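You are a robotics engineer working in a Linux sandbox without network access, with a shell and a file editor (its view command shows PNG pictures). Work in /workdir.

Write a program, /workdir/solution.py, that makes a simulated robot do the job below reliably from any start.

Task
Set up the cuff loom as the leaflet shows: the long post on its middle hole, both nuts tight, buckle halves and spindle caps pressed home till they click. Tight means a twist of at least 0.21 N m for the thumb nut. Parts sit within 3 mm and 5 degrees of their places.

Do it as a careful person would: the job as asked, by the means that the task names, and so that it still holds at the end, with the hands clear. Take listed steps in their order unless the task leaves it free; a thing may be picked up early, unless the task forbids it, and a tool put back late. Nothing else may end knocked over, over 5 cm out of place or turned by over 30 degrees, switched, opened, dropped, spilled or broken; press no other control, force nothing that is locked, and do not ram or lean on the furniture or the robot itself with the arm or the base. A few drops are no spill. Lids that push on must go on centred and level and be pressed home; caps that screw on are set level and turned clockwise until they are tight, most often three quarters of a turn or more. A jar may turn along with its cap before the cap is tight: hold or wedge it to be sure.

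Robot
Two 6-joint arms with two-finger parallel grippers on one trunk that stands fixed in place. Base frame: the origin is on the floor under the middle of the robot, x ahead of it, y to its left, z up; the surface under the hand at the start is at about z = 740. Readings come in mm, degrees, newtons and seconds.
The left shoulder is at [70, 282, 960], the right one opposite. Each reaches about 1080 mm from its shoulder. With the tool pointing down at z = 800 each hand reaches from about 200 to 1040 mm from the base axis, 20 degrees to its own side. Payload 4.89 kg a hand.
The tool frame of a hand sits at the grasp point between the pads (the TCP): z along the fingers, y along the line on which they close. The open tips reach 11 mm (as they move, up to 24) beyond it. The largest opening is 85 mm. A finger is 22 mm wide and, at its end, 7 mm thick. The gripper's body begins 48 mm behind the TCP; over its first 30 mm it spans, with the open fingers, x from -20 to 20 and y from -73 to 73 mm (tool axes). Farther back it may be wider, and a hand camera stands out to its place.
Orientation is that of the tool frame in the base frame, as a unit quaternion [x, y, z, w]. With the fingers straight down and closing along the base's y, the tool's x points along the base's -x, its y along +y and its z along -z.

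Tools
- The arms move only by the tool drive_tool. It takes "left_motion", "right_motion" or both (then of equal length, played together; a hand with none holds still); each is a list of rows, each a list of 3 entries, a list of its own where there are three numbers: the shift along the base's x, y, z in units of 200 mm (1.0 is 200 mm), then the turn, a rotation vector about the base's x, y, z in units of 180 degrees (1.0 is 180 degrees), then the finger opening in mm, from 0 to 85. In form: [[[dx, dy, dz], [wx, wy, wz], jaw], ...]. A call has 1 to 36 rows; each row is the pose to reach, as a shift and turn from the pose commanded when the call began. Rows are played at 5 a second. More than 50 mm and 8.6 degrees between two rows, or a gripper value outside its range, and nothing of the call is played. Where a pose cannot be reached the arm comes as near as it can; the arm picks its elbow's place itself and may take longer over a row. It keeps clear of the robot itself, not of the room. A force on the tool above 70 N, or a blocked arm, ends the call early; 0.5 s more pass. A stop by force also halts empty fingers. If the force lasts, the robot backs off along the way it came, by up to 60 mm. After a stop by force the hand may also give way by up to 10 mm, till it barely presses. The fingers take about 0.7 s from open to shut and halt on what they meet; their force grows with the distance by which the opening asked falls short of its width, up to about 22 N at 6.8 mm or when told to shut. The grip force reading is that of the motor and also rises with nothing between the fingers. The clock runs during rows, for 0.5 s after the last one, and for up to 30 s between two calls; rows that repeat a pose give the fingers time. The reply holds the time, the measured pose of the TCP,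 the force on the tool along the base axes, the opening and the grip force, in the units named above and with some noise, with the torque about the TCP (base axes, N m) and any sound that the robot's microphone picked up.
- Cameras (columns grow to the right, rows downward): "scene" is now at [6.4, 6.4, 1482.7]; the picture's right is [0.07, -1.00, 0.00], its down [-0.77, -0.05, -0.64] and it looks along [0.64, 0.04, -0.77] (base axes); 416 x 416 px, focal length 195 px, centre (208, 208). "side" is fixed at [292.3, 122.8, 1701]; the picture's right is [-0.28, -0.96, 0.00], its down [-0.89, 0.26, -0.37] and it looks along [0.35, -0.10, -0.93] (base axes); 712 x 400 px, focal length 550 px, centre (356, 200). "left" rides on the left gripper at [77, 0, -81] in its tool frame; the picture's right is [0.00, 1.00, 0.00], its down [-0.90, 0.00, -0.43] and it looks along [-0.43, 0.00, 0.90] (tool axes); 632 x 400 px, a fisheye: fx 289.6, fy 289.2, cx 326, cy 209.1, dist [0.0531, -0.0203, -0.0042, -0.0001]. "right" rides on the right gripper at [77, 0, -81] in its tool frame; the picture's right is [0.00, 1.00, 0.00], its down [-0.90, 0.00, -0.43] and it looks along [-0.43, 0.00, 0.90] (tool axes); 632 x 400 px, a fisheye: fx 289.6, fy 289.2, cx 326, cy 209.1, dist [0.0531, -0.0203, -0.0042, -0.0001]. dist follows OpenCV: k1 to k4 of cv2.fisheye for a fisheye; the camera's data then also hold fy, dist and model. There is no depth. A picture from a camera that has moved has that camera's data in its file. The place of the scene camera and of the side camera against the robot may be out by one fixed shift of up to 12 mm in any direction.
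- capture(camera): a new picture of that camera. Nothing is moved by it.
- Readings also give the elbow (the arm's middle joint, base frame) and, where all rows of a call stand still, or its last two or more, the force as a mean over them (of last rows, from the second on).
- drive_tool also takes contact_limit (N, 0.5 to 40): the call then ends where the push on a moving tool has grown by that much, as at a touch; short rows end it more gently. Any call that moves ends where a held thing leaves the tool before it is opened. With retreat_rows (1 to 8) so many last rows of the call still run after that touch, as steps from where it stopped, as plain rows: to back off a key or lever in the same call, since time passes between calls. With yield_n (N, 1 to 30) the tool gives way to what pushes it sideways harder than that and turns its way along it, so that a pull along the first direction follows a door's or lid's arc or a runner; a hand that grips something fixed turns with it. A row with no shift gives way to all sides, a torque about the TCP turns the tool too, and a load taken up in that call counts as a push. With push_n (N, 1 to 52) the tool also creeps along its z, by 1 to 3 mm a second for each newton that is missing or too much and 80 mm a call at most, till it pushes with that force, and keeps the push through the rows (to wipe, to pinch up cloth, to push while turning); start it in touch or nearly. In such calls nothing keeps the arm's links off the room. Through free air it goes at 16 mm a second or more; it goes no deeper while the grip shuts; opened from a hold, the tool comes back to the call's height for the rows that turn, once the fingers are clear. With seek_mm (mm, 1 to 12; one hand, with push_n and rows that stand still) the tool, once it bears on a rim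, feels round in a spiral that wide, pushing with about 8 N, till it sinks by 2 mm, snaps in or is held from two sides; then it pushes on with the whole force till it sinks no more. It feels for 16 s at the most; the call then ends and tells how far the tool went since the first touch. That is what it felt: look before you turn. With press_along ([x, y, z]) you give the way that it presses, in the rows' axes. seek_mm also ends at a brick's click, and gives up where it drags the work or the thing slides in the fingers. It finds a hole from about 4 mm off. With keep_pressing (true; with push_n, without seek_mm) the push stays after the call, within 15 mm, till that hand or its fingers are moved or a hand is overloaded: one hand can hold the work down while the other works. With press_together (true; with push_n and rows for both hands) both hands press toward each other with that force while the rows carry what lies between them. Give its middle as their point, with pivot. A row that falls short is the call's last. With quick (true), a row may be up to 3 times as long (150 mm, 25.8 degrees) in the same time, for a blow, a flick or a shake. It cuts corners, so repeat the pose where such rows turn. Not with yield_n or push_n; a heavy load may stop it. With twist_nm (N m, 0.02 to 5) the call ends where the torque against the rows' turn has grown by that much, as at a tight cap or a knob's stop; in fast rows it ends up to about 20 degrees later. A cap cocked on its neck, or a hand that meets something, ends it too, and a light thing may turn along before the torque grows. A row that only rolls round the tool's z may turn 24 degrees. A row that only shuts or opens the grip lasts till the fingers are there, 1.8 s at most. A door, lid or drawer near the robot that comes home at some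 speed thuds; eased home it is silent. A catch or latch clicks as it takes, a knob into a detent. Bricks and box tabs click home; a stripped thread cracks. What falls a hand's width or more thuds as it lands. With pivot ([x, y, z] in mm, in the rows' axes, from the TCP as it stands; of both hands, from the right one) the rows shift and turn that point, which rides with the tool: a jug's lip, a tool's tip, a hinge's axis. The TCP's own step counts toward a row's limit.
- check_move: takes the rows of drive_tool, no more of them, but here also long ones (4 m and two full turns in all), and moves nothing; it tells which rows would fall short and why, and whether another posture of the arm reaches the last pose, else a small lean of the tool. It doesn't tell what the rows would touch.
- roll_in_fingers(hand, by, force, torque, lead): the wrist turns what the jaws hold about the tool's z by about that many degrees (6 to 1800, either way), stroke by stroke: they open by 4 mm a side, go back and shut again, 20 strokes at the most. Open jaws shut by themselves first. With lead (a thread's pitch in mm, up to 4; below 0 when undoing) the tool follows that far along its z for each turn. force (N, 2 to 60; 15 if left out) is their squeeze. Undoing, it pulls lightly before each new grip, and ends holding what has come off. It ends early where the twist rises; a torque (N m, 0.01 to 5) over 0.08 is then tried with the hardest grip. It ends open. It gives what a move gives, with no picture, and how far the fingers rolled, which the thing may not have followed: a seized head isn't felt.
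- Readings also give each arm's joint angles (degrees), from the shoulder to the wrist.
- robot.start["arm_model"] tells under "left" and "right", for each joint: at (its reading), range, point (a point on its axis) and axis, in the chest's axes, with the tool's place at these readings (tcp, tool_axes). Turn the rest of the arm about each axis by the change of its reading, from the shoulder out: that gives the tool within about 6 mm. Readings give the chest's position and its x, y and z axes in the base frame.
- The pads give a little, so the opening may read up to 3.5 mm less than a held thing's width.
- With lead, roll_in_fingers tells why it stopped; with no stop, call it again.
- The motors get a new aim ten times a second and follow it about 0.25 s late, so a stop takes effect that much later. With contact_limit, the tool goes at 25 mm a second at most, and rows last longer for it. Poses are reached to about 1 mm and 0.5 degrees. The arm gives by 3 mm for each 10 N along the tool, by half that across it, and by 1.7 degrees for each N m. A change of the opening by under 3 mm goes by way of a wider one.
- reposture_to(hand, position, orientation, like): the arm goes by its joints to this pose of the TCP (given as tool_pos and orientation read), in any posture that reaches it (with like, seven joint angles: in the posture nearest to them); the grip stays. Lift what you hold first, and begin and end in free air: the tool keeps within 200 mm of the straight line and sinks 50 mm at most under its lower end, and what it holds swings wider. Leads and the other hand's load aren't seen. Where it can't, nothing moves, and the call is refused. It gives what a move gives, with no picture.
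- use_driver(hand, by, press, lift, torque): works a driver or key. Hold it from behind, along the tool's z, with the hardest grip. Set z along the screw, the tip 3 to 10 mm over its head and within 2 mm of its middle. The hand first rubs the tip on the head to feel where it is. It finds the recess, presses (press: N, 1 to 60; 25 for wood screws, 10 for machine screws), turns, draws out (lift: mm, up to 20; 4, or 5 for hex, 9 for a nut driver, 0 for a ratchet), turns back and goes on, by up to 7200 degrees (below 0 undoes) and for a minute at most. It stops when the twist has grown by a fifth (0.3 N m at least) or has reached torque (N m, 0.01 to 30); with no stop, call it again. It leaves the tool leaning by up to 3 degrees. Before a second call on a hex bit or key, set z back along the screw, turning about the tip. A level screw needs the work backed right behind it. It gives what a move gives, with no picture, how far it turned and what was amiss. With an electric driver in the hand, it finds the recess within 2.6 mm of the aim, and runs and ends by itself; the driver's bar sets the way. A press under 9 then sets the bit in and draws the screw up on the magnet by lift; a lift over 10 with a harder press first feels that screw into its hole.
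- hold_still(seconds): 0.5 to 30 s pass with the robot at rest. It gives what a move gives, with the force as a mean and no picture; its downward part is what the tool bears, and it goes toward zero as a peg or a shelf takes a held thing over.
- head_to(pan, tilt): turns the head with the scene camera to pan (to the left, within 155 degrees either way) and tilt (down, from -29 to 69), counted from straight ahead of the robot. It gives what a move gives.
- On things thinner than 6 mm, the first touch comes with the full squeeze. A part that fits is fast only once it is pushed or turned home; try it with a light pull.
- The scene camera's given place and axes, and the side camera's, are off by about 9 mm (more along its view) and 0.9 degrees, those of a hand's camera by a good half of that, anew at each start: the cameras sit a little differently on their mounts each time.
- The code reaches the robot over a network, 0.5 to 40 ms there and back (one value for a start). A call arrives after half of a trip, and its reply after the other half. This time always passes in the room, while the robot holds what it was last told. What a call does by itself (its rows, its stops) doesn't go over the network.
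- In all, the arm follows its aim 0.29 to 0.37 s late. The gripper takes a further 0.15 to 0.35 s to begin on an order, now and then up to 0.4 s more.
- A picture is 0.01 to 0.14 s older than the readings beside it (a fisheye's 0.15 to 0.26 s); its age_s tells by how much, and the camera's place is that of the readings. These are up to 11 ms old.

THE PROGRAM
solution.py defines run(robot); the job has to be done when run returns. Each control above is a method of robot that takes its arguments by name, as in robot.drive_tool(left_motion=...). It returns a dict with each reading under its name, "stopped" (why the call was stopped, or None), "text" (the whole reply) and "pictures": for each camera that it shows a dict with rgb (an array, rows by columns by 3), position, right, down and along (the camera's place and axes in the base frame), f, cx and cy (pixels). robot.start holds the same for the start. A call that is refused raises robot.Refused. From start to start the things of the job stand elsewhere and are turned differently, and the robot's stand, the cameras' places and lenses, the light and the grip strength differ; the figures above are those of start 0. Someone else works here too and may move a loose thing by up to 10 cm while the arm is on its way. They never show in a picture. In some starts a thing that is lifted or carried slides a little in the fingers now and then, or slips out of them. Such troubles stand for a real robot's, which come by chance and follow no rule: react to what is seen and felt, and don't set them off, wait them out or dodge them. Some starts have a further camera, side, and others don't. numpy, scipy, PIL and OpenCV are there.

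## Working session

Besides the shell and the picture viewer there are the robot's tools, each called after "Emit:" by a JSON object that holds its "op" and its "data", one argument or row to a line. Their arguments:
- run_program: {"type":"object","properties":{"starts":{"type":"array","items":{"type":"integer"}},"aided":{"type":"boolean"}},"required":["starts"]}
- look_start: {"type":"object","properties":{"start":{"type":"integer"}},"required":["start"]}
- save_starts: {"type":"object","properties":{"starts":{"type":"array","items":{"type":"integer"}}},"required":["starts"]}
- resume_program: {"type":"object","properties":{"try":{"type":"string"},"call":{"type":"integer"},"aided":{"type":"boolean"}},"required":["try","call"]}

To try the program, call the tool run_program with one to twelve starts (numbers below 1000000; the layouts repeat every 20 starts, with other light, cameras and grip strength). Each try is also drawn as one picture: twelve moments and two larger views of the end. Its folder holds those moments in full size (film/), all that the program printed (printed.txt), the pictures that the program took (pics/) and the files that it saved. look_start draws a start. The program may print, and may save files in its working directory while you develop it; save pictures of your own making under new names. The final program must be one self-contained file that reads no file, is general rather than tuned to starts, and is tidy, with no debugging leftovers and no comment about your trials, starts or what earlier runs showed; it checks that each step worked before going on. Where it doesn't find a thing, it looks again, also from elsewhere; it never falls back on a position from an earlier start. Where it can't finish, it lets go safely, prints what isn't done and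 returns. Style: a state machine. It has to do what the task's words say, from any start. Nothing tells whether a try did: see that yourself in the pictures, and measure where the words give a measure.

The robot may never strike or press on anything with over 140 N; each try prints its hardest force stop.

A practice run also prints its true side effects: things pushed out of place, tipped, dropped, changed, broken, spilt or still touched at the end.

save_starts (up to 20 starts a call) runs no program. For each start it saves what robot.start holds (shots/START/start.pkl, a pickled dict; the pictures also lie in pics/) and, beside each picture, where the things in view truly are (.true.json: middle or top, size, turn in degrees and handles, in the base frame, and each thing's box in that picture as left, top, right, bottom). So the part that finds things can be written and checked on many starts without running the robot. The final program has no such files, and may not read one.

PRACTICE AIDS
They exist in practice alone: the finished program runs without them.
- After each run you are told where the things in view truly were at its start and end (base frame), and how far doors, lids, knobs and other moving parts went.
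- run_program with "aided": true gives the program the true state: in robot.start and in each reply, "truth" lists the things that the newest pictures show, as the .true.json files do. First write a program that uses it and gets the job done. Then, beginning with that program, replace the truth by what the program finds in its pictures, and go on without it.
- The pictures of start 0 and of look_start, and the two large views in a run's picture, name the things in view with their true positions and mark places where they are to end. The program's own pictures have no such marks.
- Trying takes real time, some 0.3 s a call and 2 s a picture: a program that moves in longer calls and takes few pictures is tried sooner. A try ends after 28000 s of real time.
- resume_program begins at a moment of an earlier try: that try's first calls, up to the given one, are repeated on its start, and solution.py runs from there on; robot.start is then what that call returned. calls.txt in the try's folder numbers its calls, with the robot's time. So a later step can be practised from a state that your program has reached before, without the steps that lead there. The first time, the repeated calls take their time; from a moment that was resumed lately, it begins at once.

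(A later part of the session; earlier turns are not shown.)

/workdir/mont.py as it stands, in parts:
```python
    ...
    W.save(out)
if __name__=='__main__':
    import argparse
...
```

Emit:
{"op": "run_program", "data": {
  "starts": [0],
  "aided": true
}}

```text
start 0: the program ran to its end; ended at 320 s after 259 calls; force stops 0; side effects: none; picture: runs/004_start0/film.png
truly, at the start (base frame, mm): cuff loom bed middle [604.0, 50.0, 761.0], turned -90.0 degrees; short post middle [668.0, -110.0, 770.0], turned 88.0 degrees; long post middle [702.0, 242.0, 770.0], turned -71.0 degrees; bobbin spindle middle [748.0, 76.0, 781.0], turned 90.0 degrees; orange bobbin middle [492.0, 344.0, 762.0], turned 26.0 degrees; bobbin spindle middle [748.0, 24.0, 781.0], turned 90.0 degrees; green bobbin middle [718.0, -253.0, 762.0], turned 0.0 degrees; red buckle tongue middle [621.0, -269.0, 746.0], turned 20.0 degrees; red buckle socket middle [597.0, 357.0, 746.0], turned -169.0 degrees; thumb nut middle [698.0, 382.0, 747.0], turned 90.0 degrees; thumb nut middle [748.0, -139.0, 747.0], turned 80.0 degrees; spindle cap middle [491.0, 232.0, 749.0], turned -36.0 degrees; spindle cap middle [493.0, -186.0, 749.0], turned -54.0 degrees; pin block middle [573.0, -360.0, 752.0], turned -78.0 degrees; guide plate middle [678.0, -350.0, 745.0], turned -98.0 degrees; white sample bracelet middle [594.0, 523.0, 749.0], turned -58.0 degrees
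truly, at the end (base frame, mm): cuff loom bed middle [604.0, 50.0, 761.0], turned -90.0 degrees; short post middle [668.0, -110.0, 770.0], turned 88.0 degrees; long post middle [702.0, 242.0, 770.0], turned -71.0 degrees; bobbin spindle middle [748.0, 76.0, 781.0], turned 90.0 degrees; orange bobbin middle [492.0, 344.0, 762.0], turned 26.0 degrees; bobbin spindle middle [748.0, 24.0, 781.0], turned 90.0 degrees; green bobbin middle [718.0, -253.0, 762.0], turned 0.0 degrees; red buckle tongue middle [621.0, -269.0, 746.0], turned 20.0 degrees; red buckle socket middle [597.0, 357.0, 746.0], turned -169.0 degrees; thumb nut middle [698.0, 382.0, 747.0], turned 90.0 degrees; thumb nut middle [748.0, -139.0, 747.0], turned 80.0 degrees; spindle cap middle [491.0, 232.0, 749.0], turned -36.0 degrees; spindle cap middle [493.0, -186.0, 749.0], turned -54.0 degrees; pin block middle [573.0, -360.0, 752.0], turned -78.0 degrees; frame pin middle [565.0, -642.0, 801.0], turned 90.0 degrees; guide plate middle [678.0, -350.0, 745.0], turned -98.0 degrees
0.2, 0.1] T [0.01, 0.03, -0.01] w 85.0 0.0 
     > left hand out of reach, approached as far as the arm can: row 2 (row 2: joint 3 at its end (1 is at the shoulder); short by 37.0 mm and 7.0 degrees)
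cap 62 tongue
go [ 674.5 -234.5  870. ] left [674.1, -233.7, 859.8] [-0.222, 0.972, -0.006, -0.074] F [0.2, -0.3, -1.1] T [0.0, -0.03, 0.04] w 85.2 0.0 
     > left hand out of reach, approached as far as the arm can: row 1 (row 1: joint 3 at its end (1 is at the shoulder); short by 10.0 mm and 0.0 degrees)
go [ 647.1 -259.5  870. ] left [646.4, -259.6, 870.1] [-0.166, 0.952, 0.044, 0.252] F [0.2, -0.4, -0.2] T [0.0, 0.0, 0.0] w 85.2 0.1 
go [ 647.1 -259.5  806.4] left [646.8, -260.1, 806.3] [-0.171, 0.95, 0.044, 0.258] F [0.3, -0.2, 0.2] T [0.0, -0.03, 0.0] w 85.0 0.1 
cap 63 tongue
go [ 646.8 -260.1  870. ] left [646.8, -259.6, 868.7] [-0.171, 0.95, 0.045, 0.257] F [-0.2, 0.6, 0.1] T [0.0, 0.03, -0.02] w 85.1 0.0 
go [ 639.2 -262.4  870. ] left [639.6, -262.4, 870.6] [-0.156, 0.893, 0.073, 0.415] F [0.2, 0.6, -0.2] T [0.01, 0.01, -0.02] w 85.1 0.1 
go [ 639.2 -262.4  805.2] left [639.3, -262.5, 805.7] [-0.156, 0.893, 0.073, 0.415] F [0.7, 0.9, -0.3] T [0.0, -0.01, 0.0] w 85.1 0.1 
cap 64 tongue
go [ 639.3 -262.5  870. ] left [638.4, -261.7, 869.6] [-0.156, 0.893, 0.073, 0.415] F [0.3, -0.4, -0.6] T [-0.03, 0.0, 0.02] w 85.1 0.0 
go [ 641.5 -325.5  870. ] left [640.1, -306.3, 870.2] [0.385, 0.917, 0.069, 0.078] F [0.5, 0.6, 0.4] T [0.01, 0.0, 0.0] w 84.8 0.1 
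     > left hand out of reach, approached as far as the arm can: row 11 (row 11: joint 3 at its end (1 is at the shoulder); short by 7.0 mm and 8.0 degrees)
go [ 641.5 -325.5  805.8] left [639.3, -305.4, 867.9] [0.389, 0.916, 0.067, 0.073] F [0.1, 0.6, -1.0] T [0.02, -0.02, -0.01] w 85.3 0.1 
     > left hand out of reach, approached as far as the arm can: row 1 (row 1: joint 3 at its end (1 is at the shoulder); short by 15.0 mm and 7.0 degrees)
cap 65 tongue
go [ 639.3 -305.4  870. ] left [639.4, -305.4, 870.0] [0.389, 0.916, 0.067, 0.074] F [-0.2, -0.2, 0.3] T [-0.03, 0.05, 0.03] w 85.3 0.1 
go [ 628.5 -289.6  870. ] left [628.3, -290.2, 870.6] [0.541, 0.769, -0.194, 0.281] F [1.3, -0.6, -0.9] T [-0.04, -0.02, 0.0] w 85.3 0.0 
go [ 628.5 -289.6  806.6] left [629.8, -290.1, 806.5] [0.54, 0.77, -0.197, 0.279] F [0.5, -0.3, 0.4] T [0.0, -0.01, 0.03] w 84.9 0.1 
cap 66 tongue
go [ 621 -200  950] left [619.8, -198.7, 950.0] [-0.002, 1.0, -0.001, 0.001] F [-0.5, -0.1, 0.2] T [-0.02, -0.03, 0.02] w 85.2 0.1
```

```bash
cd /workdir; sed -n 1,75p runs/004_start0/printed.txt | cut -c1-260; grep -c "out of reach" runs/004_start0/printed.txt; ls runs/004_start0
```

```text
go [ 500 -450 1030] right [499.7, -449.7, 1030.1] [0.0, 1.0, 0.001, 0.0] F [0.6, 0.3, 0.1] T [-0.01, 0.0, 0.01] w 85.3 0.1 
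go [587.3 380.  950.3] left [587.3, 379.9, 951.4] [0.0, 1.0, -0.001, 0.0] F [0.7, 0.1, 0.0] T [0.01, -0.03, -0.03] w 85.2 0.0 
cap 0 cal
go [595.2 375.2 931.2] left [595.1, 375.3, 929.9] [-0.382, 0.924, 0.001, -0.001] F [-0.1, -0.4, 0.2] T [0.0, -0.01, -0.02] w 85.2 0.1 
cap 1 cal
go [600.  379.2 912.1] left [600.0, 379.4, 912.4] [0.707, -0.707, 0.001, 0.001] F [0.6, -0.1, -1.2] T [0.04, 0.03, -0.02] w 85.2 0.1 
cap 2 cal
go [656.4 380.  902.3] left [656.2, 379.4, 902.4] [-0.001, 0.985, 0.0, -0.172] F [1.2, 0.2, -0.2] T [-0.04, 0.05, -0.01] w 85.2 0.0 
cap 3 cal
go [599.5 380.5 912.1] left [599.3, 380.3, 912.1] [0.384, 0.924, 0.0, -0.001] F [-0.2, 0.1, 0.6] T [0.0, 0.05, 0.01] w 85.2 0.1 
cap 4 cal
go [600.  380.8 912.1] left [600.3, 380.5, 912.2] [0.706, 0.708, 0.0, -0.001] F [0.9, -0.5, -0.5] T [-0.02, 0.0, 0.03] w 85.2 0.1 
cap 5 cal
go [600.5 380.5 912.1] left [600.4, 381.5, 912.2] [0.924, 0.383, -0.002, 0.001] F [0.9, 0.5, 0.1] T [-0.02, 0.03, 0.0] w 85.2 0.1 
cap 6 cal
go [542.1 380.  901.8] left [541.8, 380.3, 901.1] [0.001, 0.985, -0.001, 0.174] F [-1.0, -0.1, -0.8] T [-0.02, 0.0, 0.02] w 85.2 0.0 
cap 7 cal
go [599.2 322.8 902. ] left [599.5, 321.8, 901.8] [-0.001, 0.985, 0.174, 0.001] F [0.1, 0.5, -0.4] T [0.01, 0.0, -0.01] w 85.2 0.0 
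cap 8 cal
go [599.2 437.2 902. ] left [600.0, 437.0, 902.5] [0.001, 0.985, -0.174, 0.0] F [-0.5, 0.5, -0.6] T [0.01, 0.0, 0.0] w 85.2 0.0 
cap 9 cal
taken  {'position': array([522.8, 465.2, 978.6]), 'right': array([ 0.0014,  0.9394, -0.3428]), 'down': array([0.9033, 0.1458, 0.4033]), 'along': array([ 0.4288, -0.3103, -0.8484]), 'f': 289.6, 'cx': 326.0, 'cy': 209.1, 'fy': 289.2, 'dist': array([ 0.0531, -0.0
go [420 100 900] left [419.1, 101.8, 899.9] [-0.002, 1.0, 0.003, -0.003] F [-0.2, 0.0, -0.1] T [0.0, 0.0, -0.01] w 85.2 0.0 
rel [0 0 0] left [419.3, 102.0, 899.9] [-0.002, 1.0, 0.002, -0.003] F [-0.3, -0.4, 1.0] T [0.0, -0.03, -0.01] w 85.2 0.0 
cap 10 jaw85
rel [0 0 0] left [419.3, 102.0, 899.9] [-0.002, 1.0, 0.002, -0.003] F [-0.3, 0.0, 0.4] T [0.02, 0.0, 0.01] w 60.3 0.1 
cap 11 jaw60
rel [0 0 0] left [419.3, 102.0, 899.9] [-0.002, 1.0, 0.002, -0.003] F [-0.7, -0.3, 0.6] T [-0.02, 0.04, -0.03] w 40.3 0.0 
cap 12 jaw40
rel [0 0 0] left [419.3, 102.0, 899.9] [-0.002, 1.0, 0.002, -0.003] F [0.0, -0.1, -0.2] T [-0.02, 0.02, 0.01] w 20.5 0.2 
cap 13 jaw20
rel [0 0 0] left [419.3, 102.0, 899.9] [-0.002, 1.0, 0.002, -0.003] F [0.0, 0.5, -0.4] T [-0.01, -0.03, 0.02] w 0.0 15.9 
cap 14 jaw0
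rel [0 0 0] left [419.3, 102.0, 899.9] [-0.002, 1.0, 0.002, -0.003] F [-0.3, 0.4, 0.3] T [0.02, 0.0, -0.01] w 85.2 0.0 
go [420 100 900] left [419.2, 99.0, 899.9] [0.002, 1.0, 0.003, 0.002] F [0.1, -0.9, -0.6] T [0.0, -0.03, 0.0] w 85.2 0.0 
go [420 100 900] left [420.3, 100.1, 900.0] [-0.001, 1.0, -0.003, -0.002] F [0.6, 0.0, -0.5] T [0.0, -0.01, -0.03] w 85.2 0.0 
go [420 100 900] left [420.3, 100.1, 900.1] [-0.001, 1.0, -0.003, -0.001] F [0.1, -0.1, 0.1] T [0.01, -0.04, 0.0] w 85.2 0.1 
go [420 100 900] left [420.2, 100.0, 900.1] [-0.001, 1.0, 0.003, 0.003] F [0.3, -0.3, 0.5] T [0.02, -0.03, -0.02] w 85.2 0.1 
rel [0.3 0.  0. ] left [420.2, 100.0, 900.1] [-0.001, 1.0, 0.002, 0.003] F [0.1, 0.4, 0.8] T [0.01, 0.03, -0.01] w 85.2 0.0 
rel [0.3 0.  0. ] left [420.2, 100.0, 900.1] [-0.001, 1.0, 0.002, 0.003] F [-0.4, 0.5, 0.3] T [-0.03, -0.02, -0.01] w 85.2 0.1 
rel [0.3 0.  0. ] left [421.0, 99.3, 900.0] [-0.001, 1.0, 0.003, 0.003] F [0.9, 0.3, 0.1] T [0.02, -0.01, 0.01] w 85.2 0.1 
rel [0.3 0.  0. ] left [421.0, 99.3, 900.1] [-0.001, 1.0, 0.003, 0.003] F [-0.2, -0.5, 1.0] T [-0.02, 0.02, 0.0] w 85.2 0.1 
rel [ 0.  -0.3  0. ] left [421.0, 99.3, 900.0] [-0.001, 1.0, 0.003, 0.003] F [0.1, 0.2, 0.0] T [-0.02, -0.02, -0.01] w 85.2 0.1 
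rel [ 0.  -0.3  0. ] left [421.0, 99.3, 900.0] [-0.001, 1.0, 0.003, 0.003] F [-0.1, 0.0, 0.2] T [0.01, 0.0, 0.02] w 85.2 0.1 
rel [ 0.  -0.3  0. ] left [422.0, 98.2, 899.9] [-0.001, 1.0, 0.003, 0.003] F [1.0, -0.4, 0.8] T [-0.03, 0.01, -0.04] w 85.2 0.1 
rel [ 0.  -0.3  0. ] left [422.1, 98.2, 899.9] [-0.001, 1.0, 0.003, 0.004] F [0.2, 0.4, -0.5] T [0.04, 0.02, 0.02] w 85.2 0.0 
rel [0 0 0] left [422.0, 98.2, 899.9] [-0.001, 1.0, 0.003, 0.004] F [0.3, -1.4, -0.4] T [0.04, -0.03, 0.0] w 85.2 0.0 
rel [0 0 0] left [422.0, 98.2, 899.9] [-0.001, 1.0, 0.003, 0.004] F [0.2, -0.5, 0.6] T [-0.02, 0.04, 0.02] w 85.2 0.1 
rel [0 0 0] left [422.0, 98.2, 899.9] [-0.001, 1.0, 0.003, 0.004] F [0.3, 0.3, -0.5] T [0.01, 0.05, -0.05] w 85.2 0.0 
go [422.   98.2 899.9] left [422.1, 98.2, 899.9] [-0.001, 1.0, 0.003, 0.004] F [-0.6, -0.9, 0.0] T [0.01, 0.03, 0.02] w 85.2 0.0 
go [758.8 261.5 870. ] left [758.9, 260.6, 869.8] [-0.161, 0.981, -0.016, -0.105] F [0.0, -0.1, 0.3] T [0.03, -0.01, 0.02] w 85.2 0.1 
go [758.8 261.5 828.8] left [758.7, 260.9, 829.6] [-0.164, 0.981, -0.02, -0.102] F [-0.1, 0.1, 1.6] T [0.03, 0.02, -0.05] w 84.9 0.1 
cap 15 long
go [758.7 260.9 870. ] left [758.5, 261.8, 869.0] [-0.164, 0.981, -0.02, -0.102] F [-0.2, 0.4, 0.4] T [0.0, 0.01, 0.0] w 85.3 0.0 
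go [732.7 252.6 870. ] left [732.5, 252.8, 870.7] [-0.159, 0.953, 0.042, 0.253] F [-0.1, 0.2, 0.8] T [0.03, 0.03, -0.02] w 85.3 0.1 
go [732.7 252.6 828.1] left [733.4, 252.9, 827.5] [-0.159, 0.952, 0.042, 0.257] F [-0.4, -0.4, 0.9] T [-0.03, -0.01, 0.0] w 85.3 0.1 
cap 16 long
go [733.4 252.9 870. ] left [732.3, 252.8, 870.5] [-0.159, 0.952, 0.041, 0.257] F [1.0, 0.3, -0.2] T [-0.03, 0.01, 0.01] w 85.3 0.0 
go [693.9 239.2 870. ] left [694.0, 239.7, 870.0] [-0.15, 0.875, 0.077, 0.454] F [-0.3, 0.6, -0.9] T [-0.02, 0.04, 0.01] w 85.3 0.1 
go [693.9 239.2 843.7] left [694.8, 239.0, 843.6] [-0.144, 0.875, 0.08, 0.456] F [0.3, 1.0, 0.2] T [0.03, 0.01, 0.01] w 84.7 0.0 
cap 17 long
go [694.8 239.  870. ] left [694.0, 238.9, 869.7] [-0.144, 0.875, 0.08, 0.456] F [0.7, -0.4, -0.7] T [-0.02, 0.01, 0.01] w 85.3 0.1 
go [721.5 185.2 870. ] left [721.1, 185.4, 869.8] [0.575, 0.811, 0.06, -0.086] F [0.2, -0.5, -0.6] T [-0.02, -0.02, -0.01] w 85.3 0.1 
go [721.5 185.2 828.8] left [723.0, 185.4, 828.8] [0.579, 0.809, 0.061, -0.085] F [-0.3, 0.2, 0.2] T [0.04, -0.01, 0.02] w 84.8 0.1 
cap 18 long
go [723.  185.4 870. ] left [722.3, 185.5, 869.7] [0.579, 0.809, 0.061, -0.085] F [-0.3, 0.4, -1.0] T [0.04, -0.01, -0.04] w 85.4 0.1 
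go [712.6 211.3 870. ] left [712.1, 210.7, 870.8] [0.562, 0.785, -0.151, 0.212] F [0.8, 0.4, -0.3] T [-0.03, 0.03, -0.01] w 85.4 0.0 
go [712.6 211.3 828.1] left [712.5, 211.1, 828.1] [0.558, 0.788, -0.152, 0.21] F [-0.2, 0.9, 0.5] T [0.0, 0.01, -0.03] w 85.0 0.1 
cap 19 long
go [712.5 211.1 870. ] left [712.2, 211.6, 870.2] [0.558, 0.789, -0.152, 0.21] F [1.1, 0.7, 0.2] T [0.02, -0.01, -0.03] w 85.2 0.1 
go [702.2 241.5 870. ] left [702.4, 241.4, 870.2] [0.516, 0.722, -0.266, 0.376] F [0.1, -0.4, -0.2] T [-0.01, 0.01, 0.05] w 85.2 0.0 
go [702.2 241.5 839.7] left [702.5, 241.7, 839.8] [0.515, 0.722, -0.267, 0.376] F [0.0, 0.6, 0.5] T [0.0, -0.01, 0.02] w 84.7 0.1 
cap 20 long
go [702.5 241.7 870. ] left [703.0, 241.6, 869.9] [0.515, 0.722, -0.267, 0.376] F [-0.2, -0.3, -0.9] T [0.04, 0.01, 0.0] w 85.2 0.1 
go [731.2 227.8 870. ] left [730.9, 227.9, 870.3] [0.215, 0.941, -0.06, 0.253] F [0.0, 1.0, 0.6] T [0.01, -0.01, 0.0] w 85.2 0.1 
7
calls.txt
film
film.png
pics
printed.txt
shots.pkl
solution.py
```

```bash
cd /workdir; cat > viewshots.py <<'E'
import pickle,sys,numpy as np,cv2
def sheet(ims,out,cols=3):
    h=max(i.shape[0] for i in ims);w=max(i.shape[1] for i in ims)
    W=np.zeros((h*((len(ims)+cols-1)//cols),w*cols,3),np.uint8)
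    for k,im in enumerate(ims): W[h*(k//cols):h*(k//cols)+im.shape[0],w*(k%cols):w*(k%cols)+im.shape[1]]=im
    cv2.imwrite(out,W[...,::-1])
if __name__=='__main__':
    S=pickle.load(open(sys.argv[1],'rb'))
    idx=eval(sys.argv[2]); crop=eval(sys.argv[3]) if len(sys.argv)>3 else (0,0,632,400); sc=float(sys.argv[4]) if len(sys.argv)>4 else 1
    cols=int(sys.argv[5]) if len(sys.argv)>5 else 3
    gam=float(sys.argv[6]) if len(sys.argv)>6 else 1
    ims=[]
    for i in idx:
        im=S[i]['pic']['rgb'][crop[1]:crop[3],crop[0]:crop[2]][::-1,::-1]
        im=(255*(im/255.)**gam).astype(np.uint8)
        im=cv2.resize(im,None,fx=sc,fy=sc,interpolation=cv2.INTER_CUBIC)
        cv2.putText(im,'%d %s'%(i,S[i]['tag']),(4,16),0,0.55,(255,255,0),1)
        ims.append(im)
    sheet(ims,'tmp/a.png',cols)
E
python3 viewshots.py runs/004_start0/shots.pkl "list(range(15,24))+list(range(54,62))+[23]" "(130,10,520,280)" 1.3 3 0.65
```

```text
(no output)
```

View /workdir/tmp/a.png

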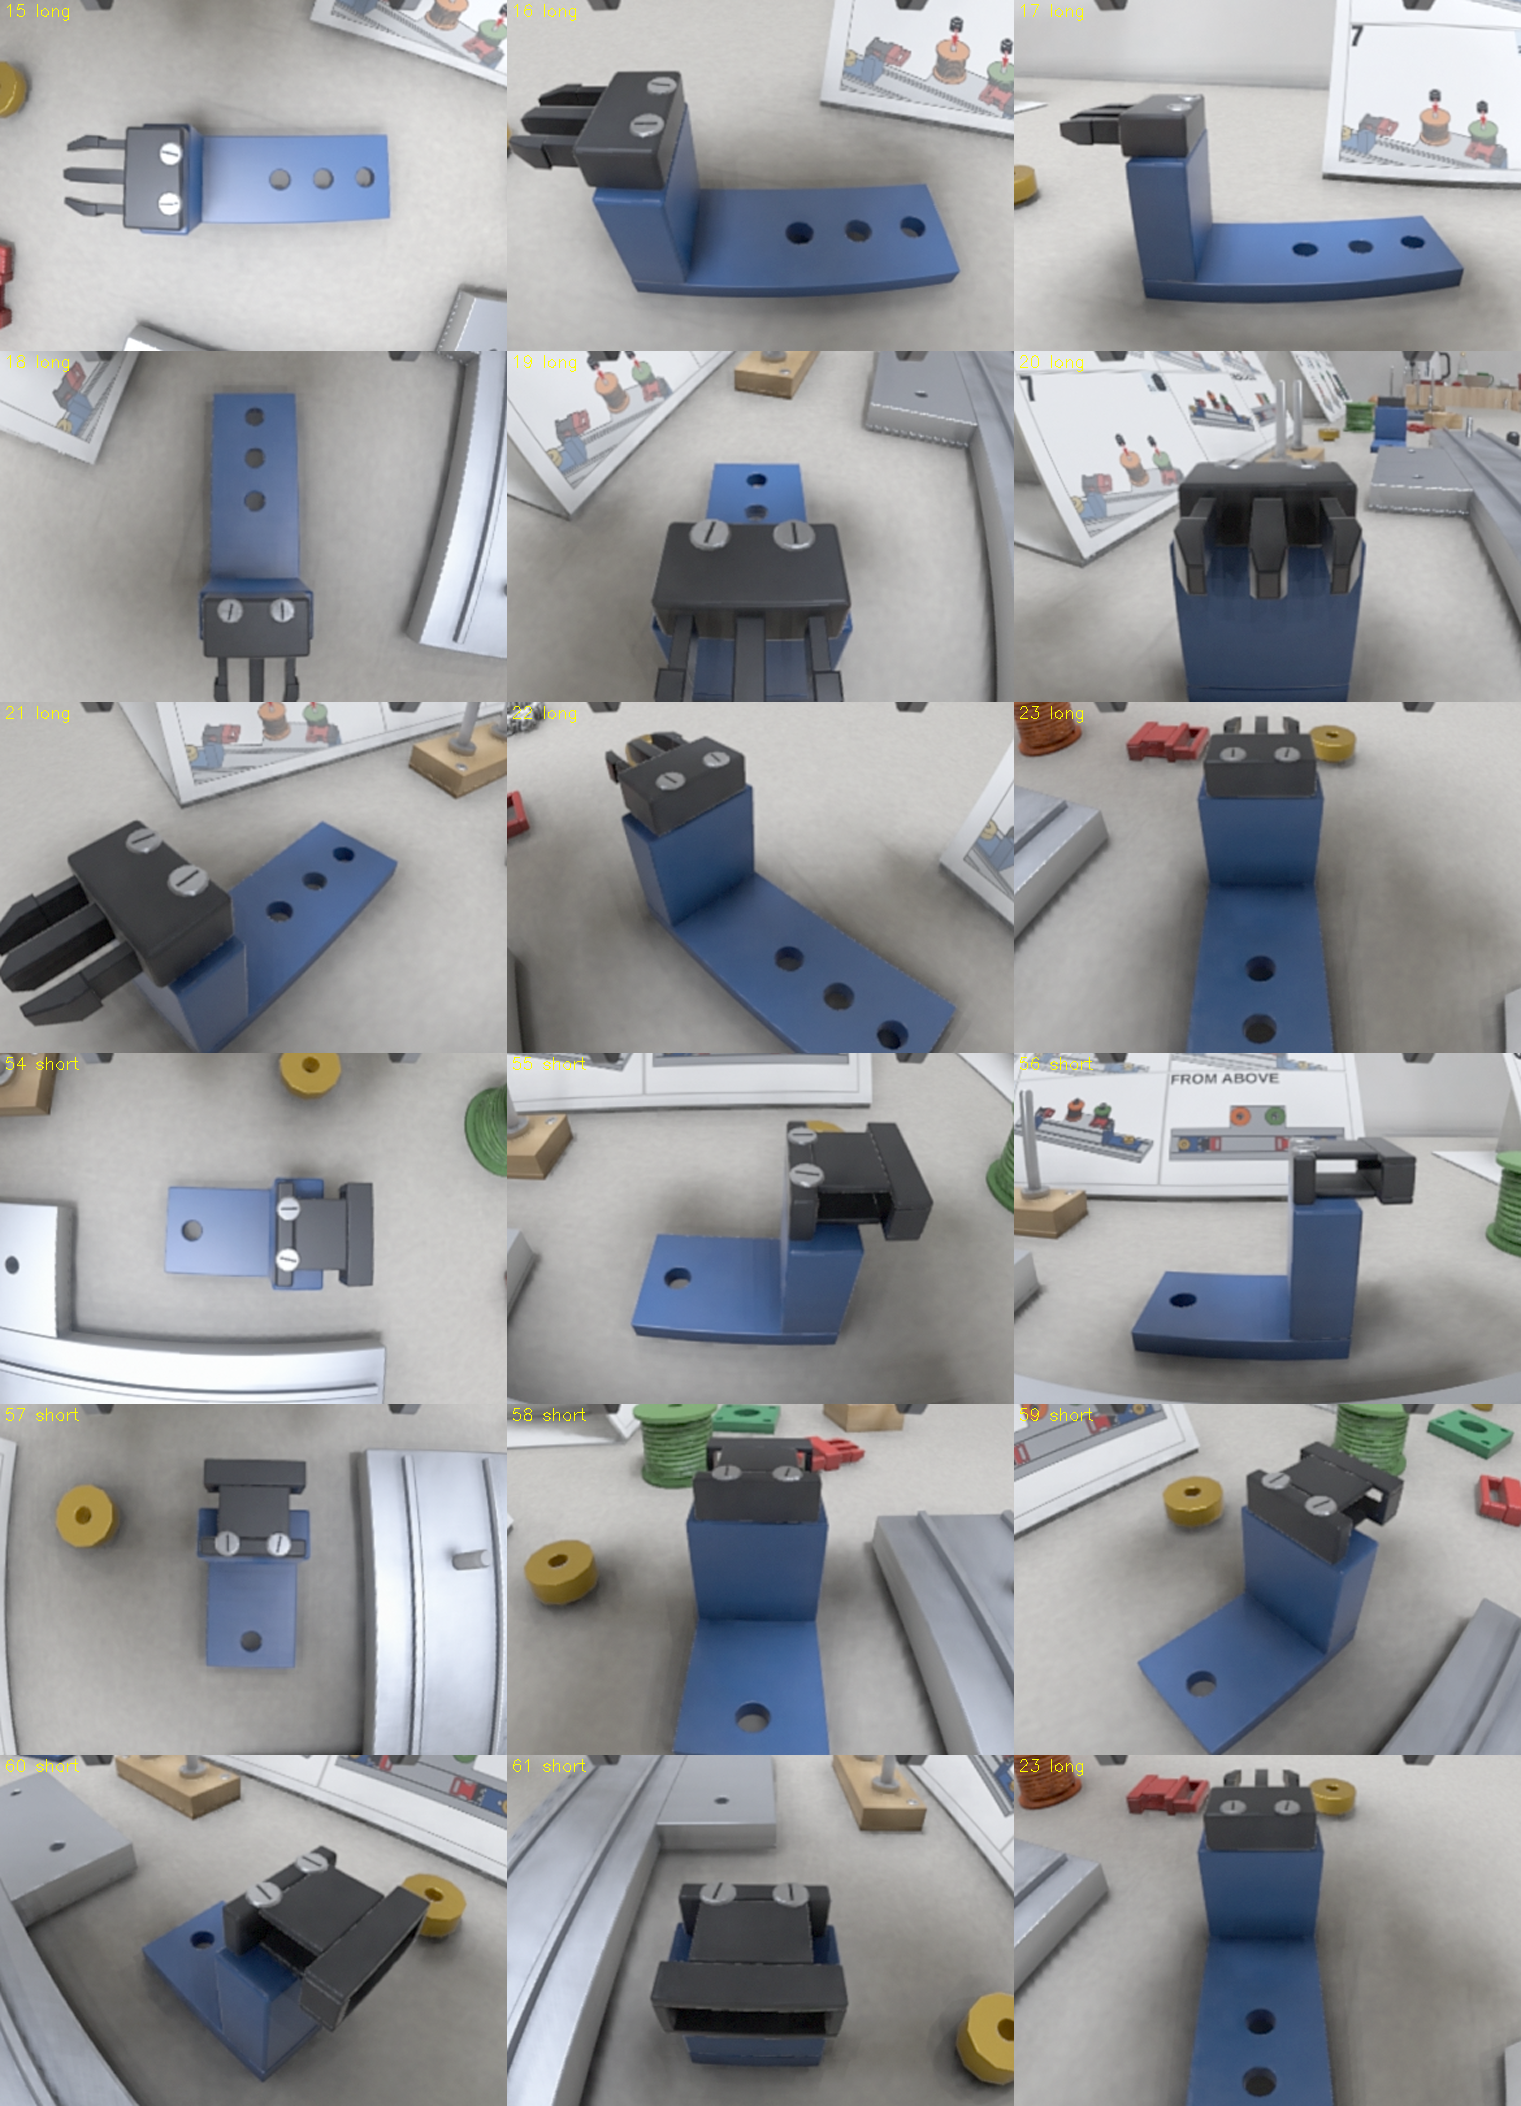

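```bash
cd /workdir; python3 viewshots.py runs/004_start0/shots.pkl "list(range(24,36))+[62,63,64,66]" "(226,50,426,220)" 2.0 4 0.7; cp tmp/a.png tmp/b.png; python3 viewshots.py runs/004_start0/shots.pkl "[36,37,38,39,40,41,43,44,47,48,49,52]" "(130,10,520,280)" 1.2 3 0.9
```

```text
(no output)
```

View /workdir/tmp/b.png

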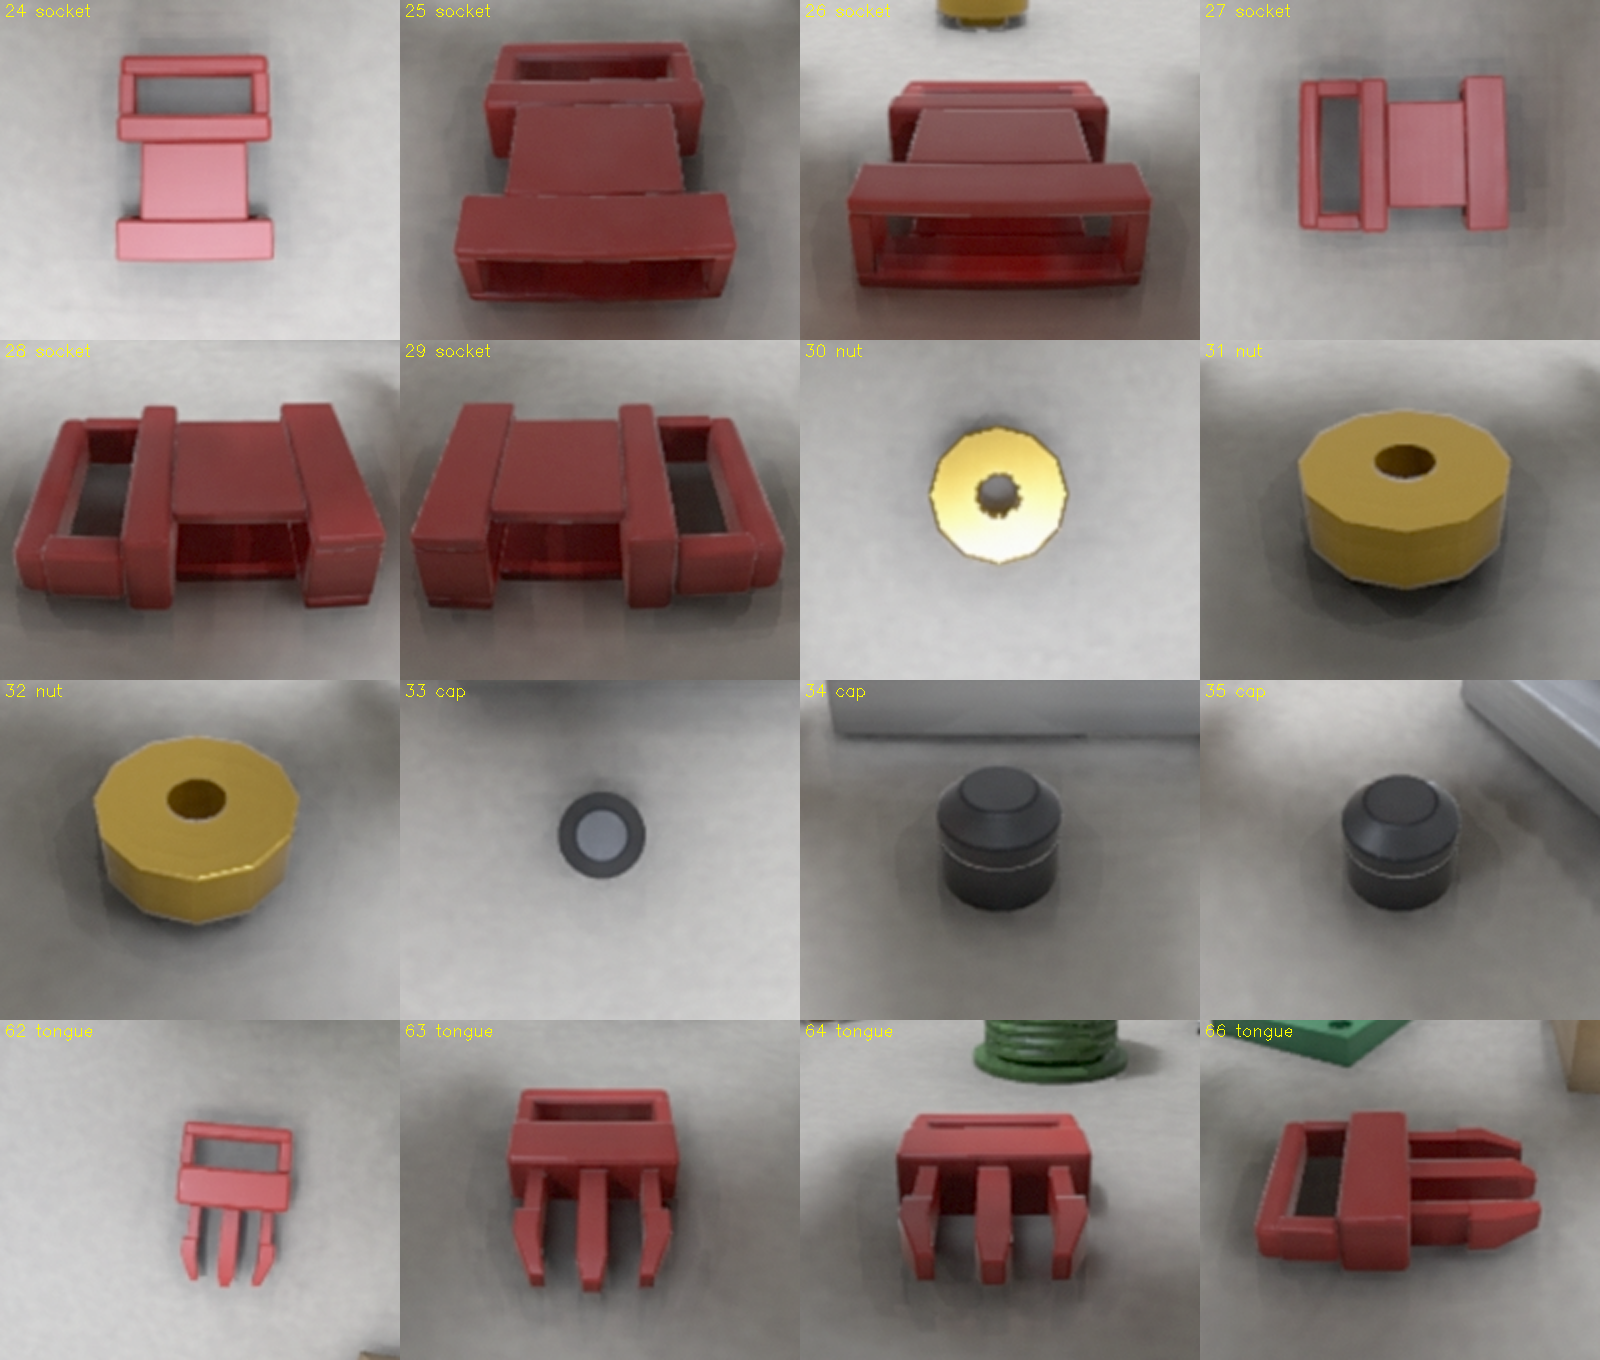

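View /workdir/tmp/a.png

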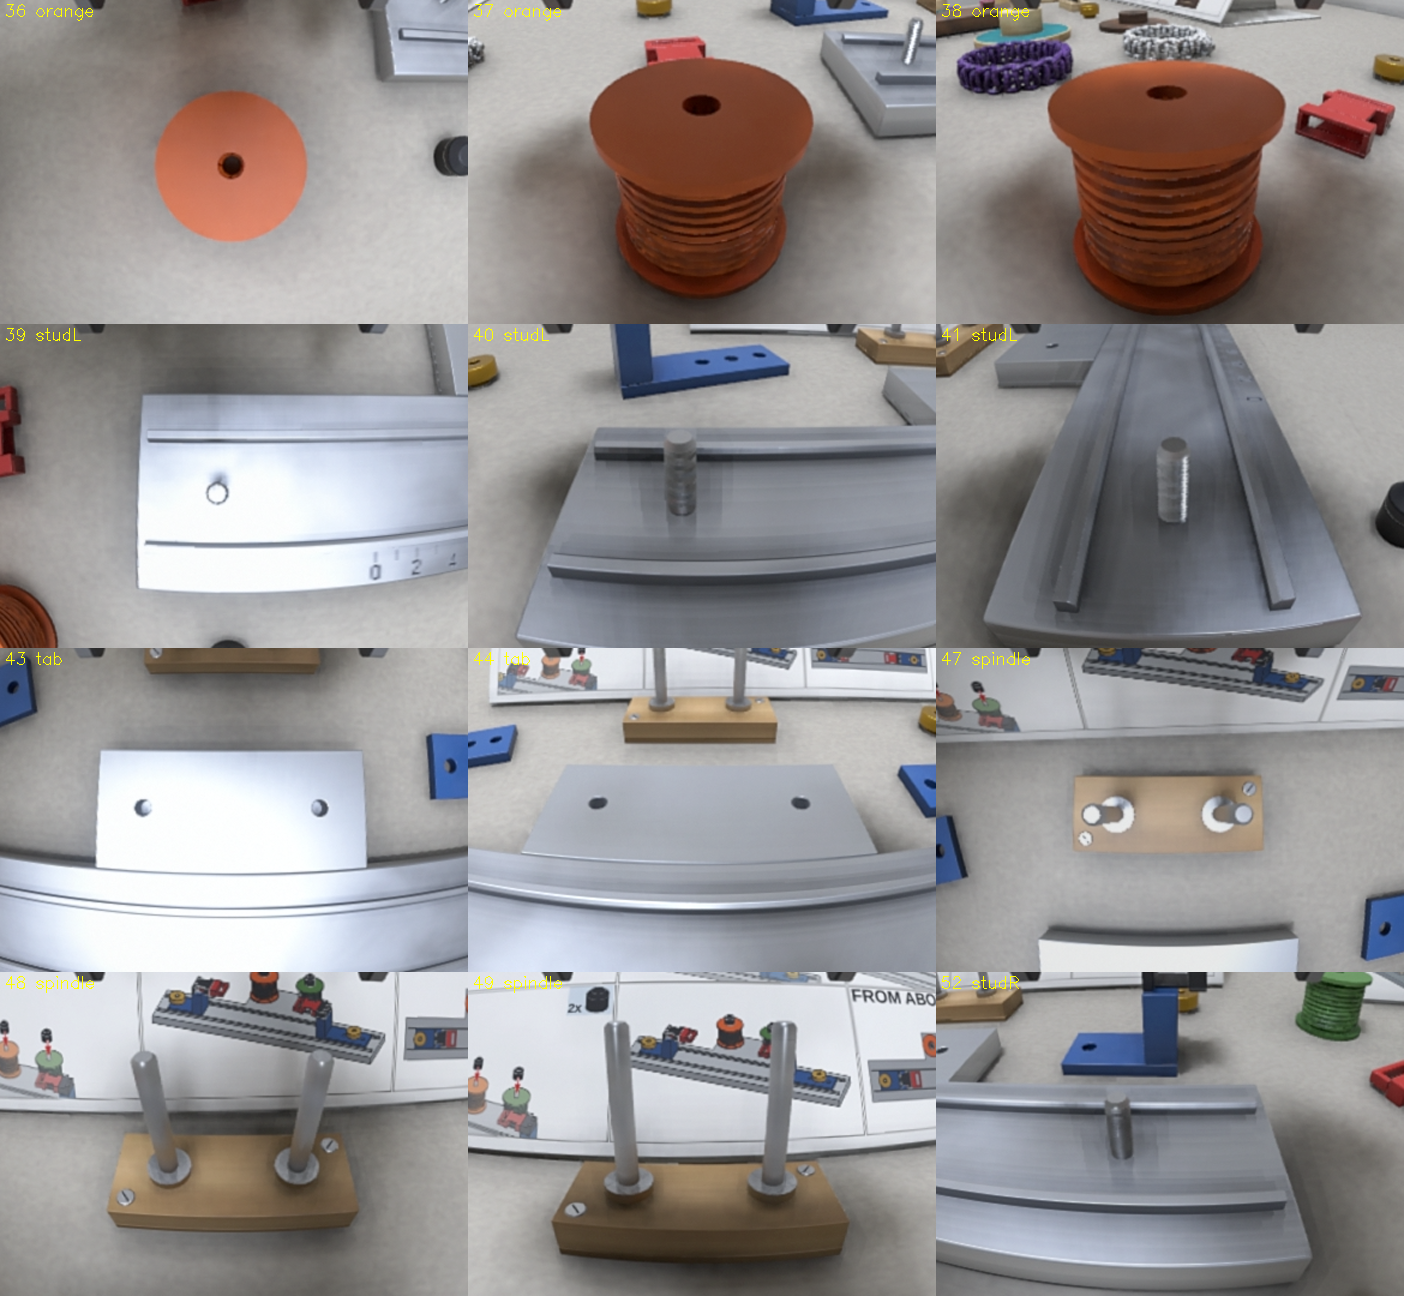

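```bash
cd /workdir; cat > cal0.py <<'E'
import pickle,numpy as np,cv2,time
from scipy.spatial.transform import Rotation as Rot
from scipy.optimize import least_squares
S=pickle.load(open('runs/004_start0/shots.pkl','rb'))
# nominal mount
P=[];Q=[]
for s in S:
    p=s['pic'];R=np.array([p['right'],p['down'],p['along']]).T
    T=Rot.from_quat(s['read']['left_orientation']).as_matrix()
    P.append(T.T@(p['position']-s['read']['left_tool_pos']));Q.append(T.T@R)
print(np.mean(P,0),np.std(P,0));print(np.mean(Q,0),np.std(Q,0))
def unproj(p,uv):
    x=(uv[:,0]-p['cx'])/p['f'];y=(uv[:,1]-p['cy'])/p['fy']
    rd=np.hypot(x,y)+1e-12;t=rd.copy();k=p['dist']
    for _ in range(8):
        t2=t*t;t=rd/(1+t2*(k[0]+t2*(k[1]+t2*(k[2]+t2*k[3]))))
    s=np.sin(t)/rd
    return np.c_[x*s,y*s,np.cos(t)]
sift=cv2.SIFT_create(contrastThreshold=0.02,enable_precise_upscale=True)
def feats(p):
    g=cv2.cvtColor(p['rgb'],cv2.COLOR_RGB2GRAY)
    m=np.full(g.shape,255,np.uint8);m[262:]=0
    m[np.hypot(*np.meshgrid(np.arange(632)-p['cx'],np.arange(400)-p['cy']))>300]=0
    k,d=sift.detectAndCompute(g,m)
    return np.array([a.pt for a in k]),d
F=[feats(s['pic']) for s in S[:10]]
print([len(f[0]) for f in F])
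bf=cv2.BFMatcher()
def pose(p): return p['position'],np.array([p['right'],p['down'],p['along']]).T
M=[]
for i in range(10):
  for j in range(i+1,10):
    m=[a for a,b in bf.knnMatch(F[i][1],F[j][1],k=2) if a.distance<0.75*b.distance]
    for a in m: M.append((i,j,*F[i][0][a.queryIdx],*F[j][0][a.trainIdx]))
M=np.array(M);print(len(M))
C=np.array([pose(s['pic'])[0] for s in S[:10]]);RR=np.array([pose(s['pic'])[1] for s in S[:10]])
def res(x,M):
    I=M[:,0].astype(int);J=M[:,1].astype(int)
    p=dict(S[0]['pic'])
    if len(x)>6: p['cx']+=x[6];p['cy']+=x[7];p['f']+=x[8];p['fy']+=x[8]
    dR=Rot.from_rotvec(np.radians(x[3:6])).as_matrix()
    c=C+RR@x[:3];R=RR@dR
    a=np.einsum('nij,nj->ni',R[I],unproj(p,M[:,2:4]));b=np.einsum('nij,nj->ni',R[J],unproj(p,M[:,4:6]))
    t=c[J]-c[I];t/=np.linalg.norm(t,axis=1)[:,None]
    e=(np.cross(a,b)*t).sum(1)
    return 290*e/np.sqrt((np.cross(a,t)**2).sum(1)+(np.cross(b,t)**2).sum(1))
for n in (6,9):
    x=np.zeros(n);Mi=M
    for th in (20,5,2,1):
        Mi=M[abs(res(x,M))<th]
        r=least_squares(res,x,args=(Mi,),loss='cauchy',f_scale=th/3);x=r.x
    e=res(x,Mi);print(len(Mi),x.round(3),e.std(),np.sqrt(np.diag(np.linalg.inv(r.jac.T@r.jac))).round(3)*e.std())
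for sub in ([0,1,2],[0,2,3],[0,2,5],[0,5,6,7],[0,2,5,7],[1,3,4,8],[0,2,5,8,9]):
    Ms=M[np.isin(M[:,0],sub)&np.isin(M[:,1],sub)];x=np.zeros(6)
    for th in (20,5,2,1):
        Mi=Ms[abs(res(x,Ms))<th]
        r=least_squares(res,x,args=(Mi,),loss='cauchy',f_scale=th/3);x=r.x
    print(sub,len(Mi),x.round(2))
E
python3 cal0.py
```

```text
[ 77.19311567  -0.19512505 -80.93369909] [0.34862883 0.28712493 0.20485008]
[[ 6.79485298e-04 -9.03143893e-01 -4.29333728e-01]
 [ 1.00000226e+00  1.00474018e-03 -5.14079175e-04]
 [ 8.92912682e-04 -4.29333088e-01  9.03143624e-01]] [[9.69309782e-04 6.57708745e-04 1.37401022e-03]
 [3.35932603e-05 1.14351110e-03 1.18097953e-03]
 [1.33390218e-03 1.36745233e-03 6.56898786e-04]]
[482, 591, 233, 454, 321, 270, 600, 557, 589, 742]
1613
607 [-0.361 -2.36   3.606  0.168  0.076 -0.013] 0.37619030112697255 [0.17041421 0.2949332  1.30199463 0.04815236 0.04138093 0.08050472]
1613 [-7.02510183e+05  2.63884541e+06 -6.38883458e+06  2.24770000e+01
  5.07500000e+00  4.09900000e+00 -4.09511470e+04  6.44591490e+04
  3.88354220e+07] 0.0005429479292927276 [1.20417687e+05 3.23506984e+05 7.67715194e+05 3.99727224e+00
 2.50213264e+00 1.69062040e+00 1.69513408e+06 2.67119863e+06
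 9.78488862e+05]
[0, 1, 2] 69 [-1.65600e+01  1.14614e+03 -2.39904e+03  7.80000e-01  6.34000e+00
 -1.30200e+01]
[0, 2, 3] 37 [24.62  8.83 12.72  4.07 -3.56  0.24]
[0, 2, 5] 21 [   2.52  270.36 -654.13   -2.77    1.21  -11.25]
[0, 5, 6, 7] 81 [-2.73 -5.12 -0.45 -0.32  0.63 -0.18]
[0, 2, 5, 7] 39 [ 24.88 -15.19 -15.36  -1.08  -4.3    1.03]
[1, 3, 4, 8] 71 [ 1.21 -3.03 10.76  0.27 -0.27 -0.71]
[0, 2, 5, 8, 9] 100 [-0.68 -3.76  3.35  0.01  0.33 -0.75]
```

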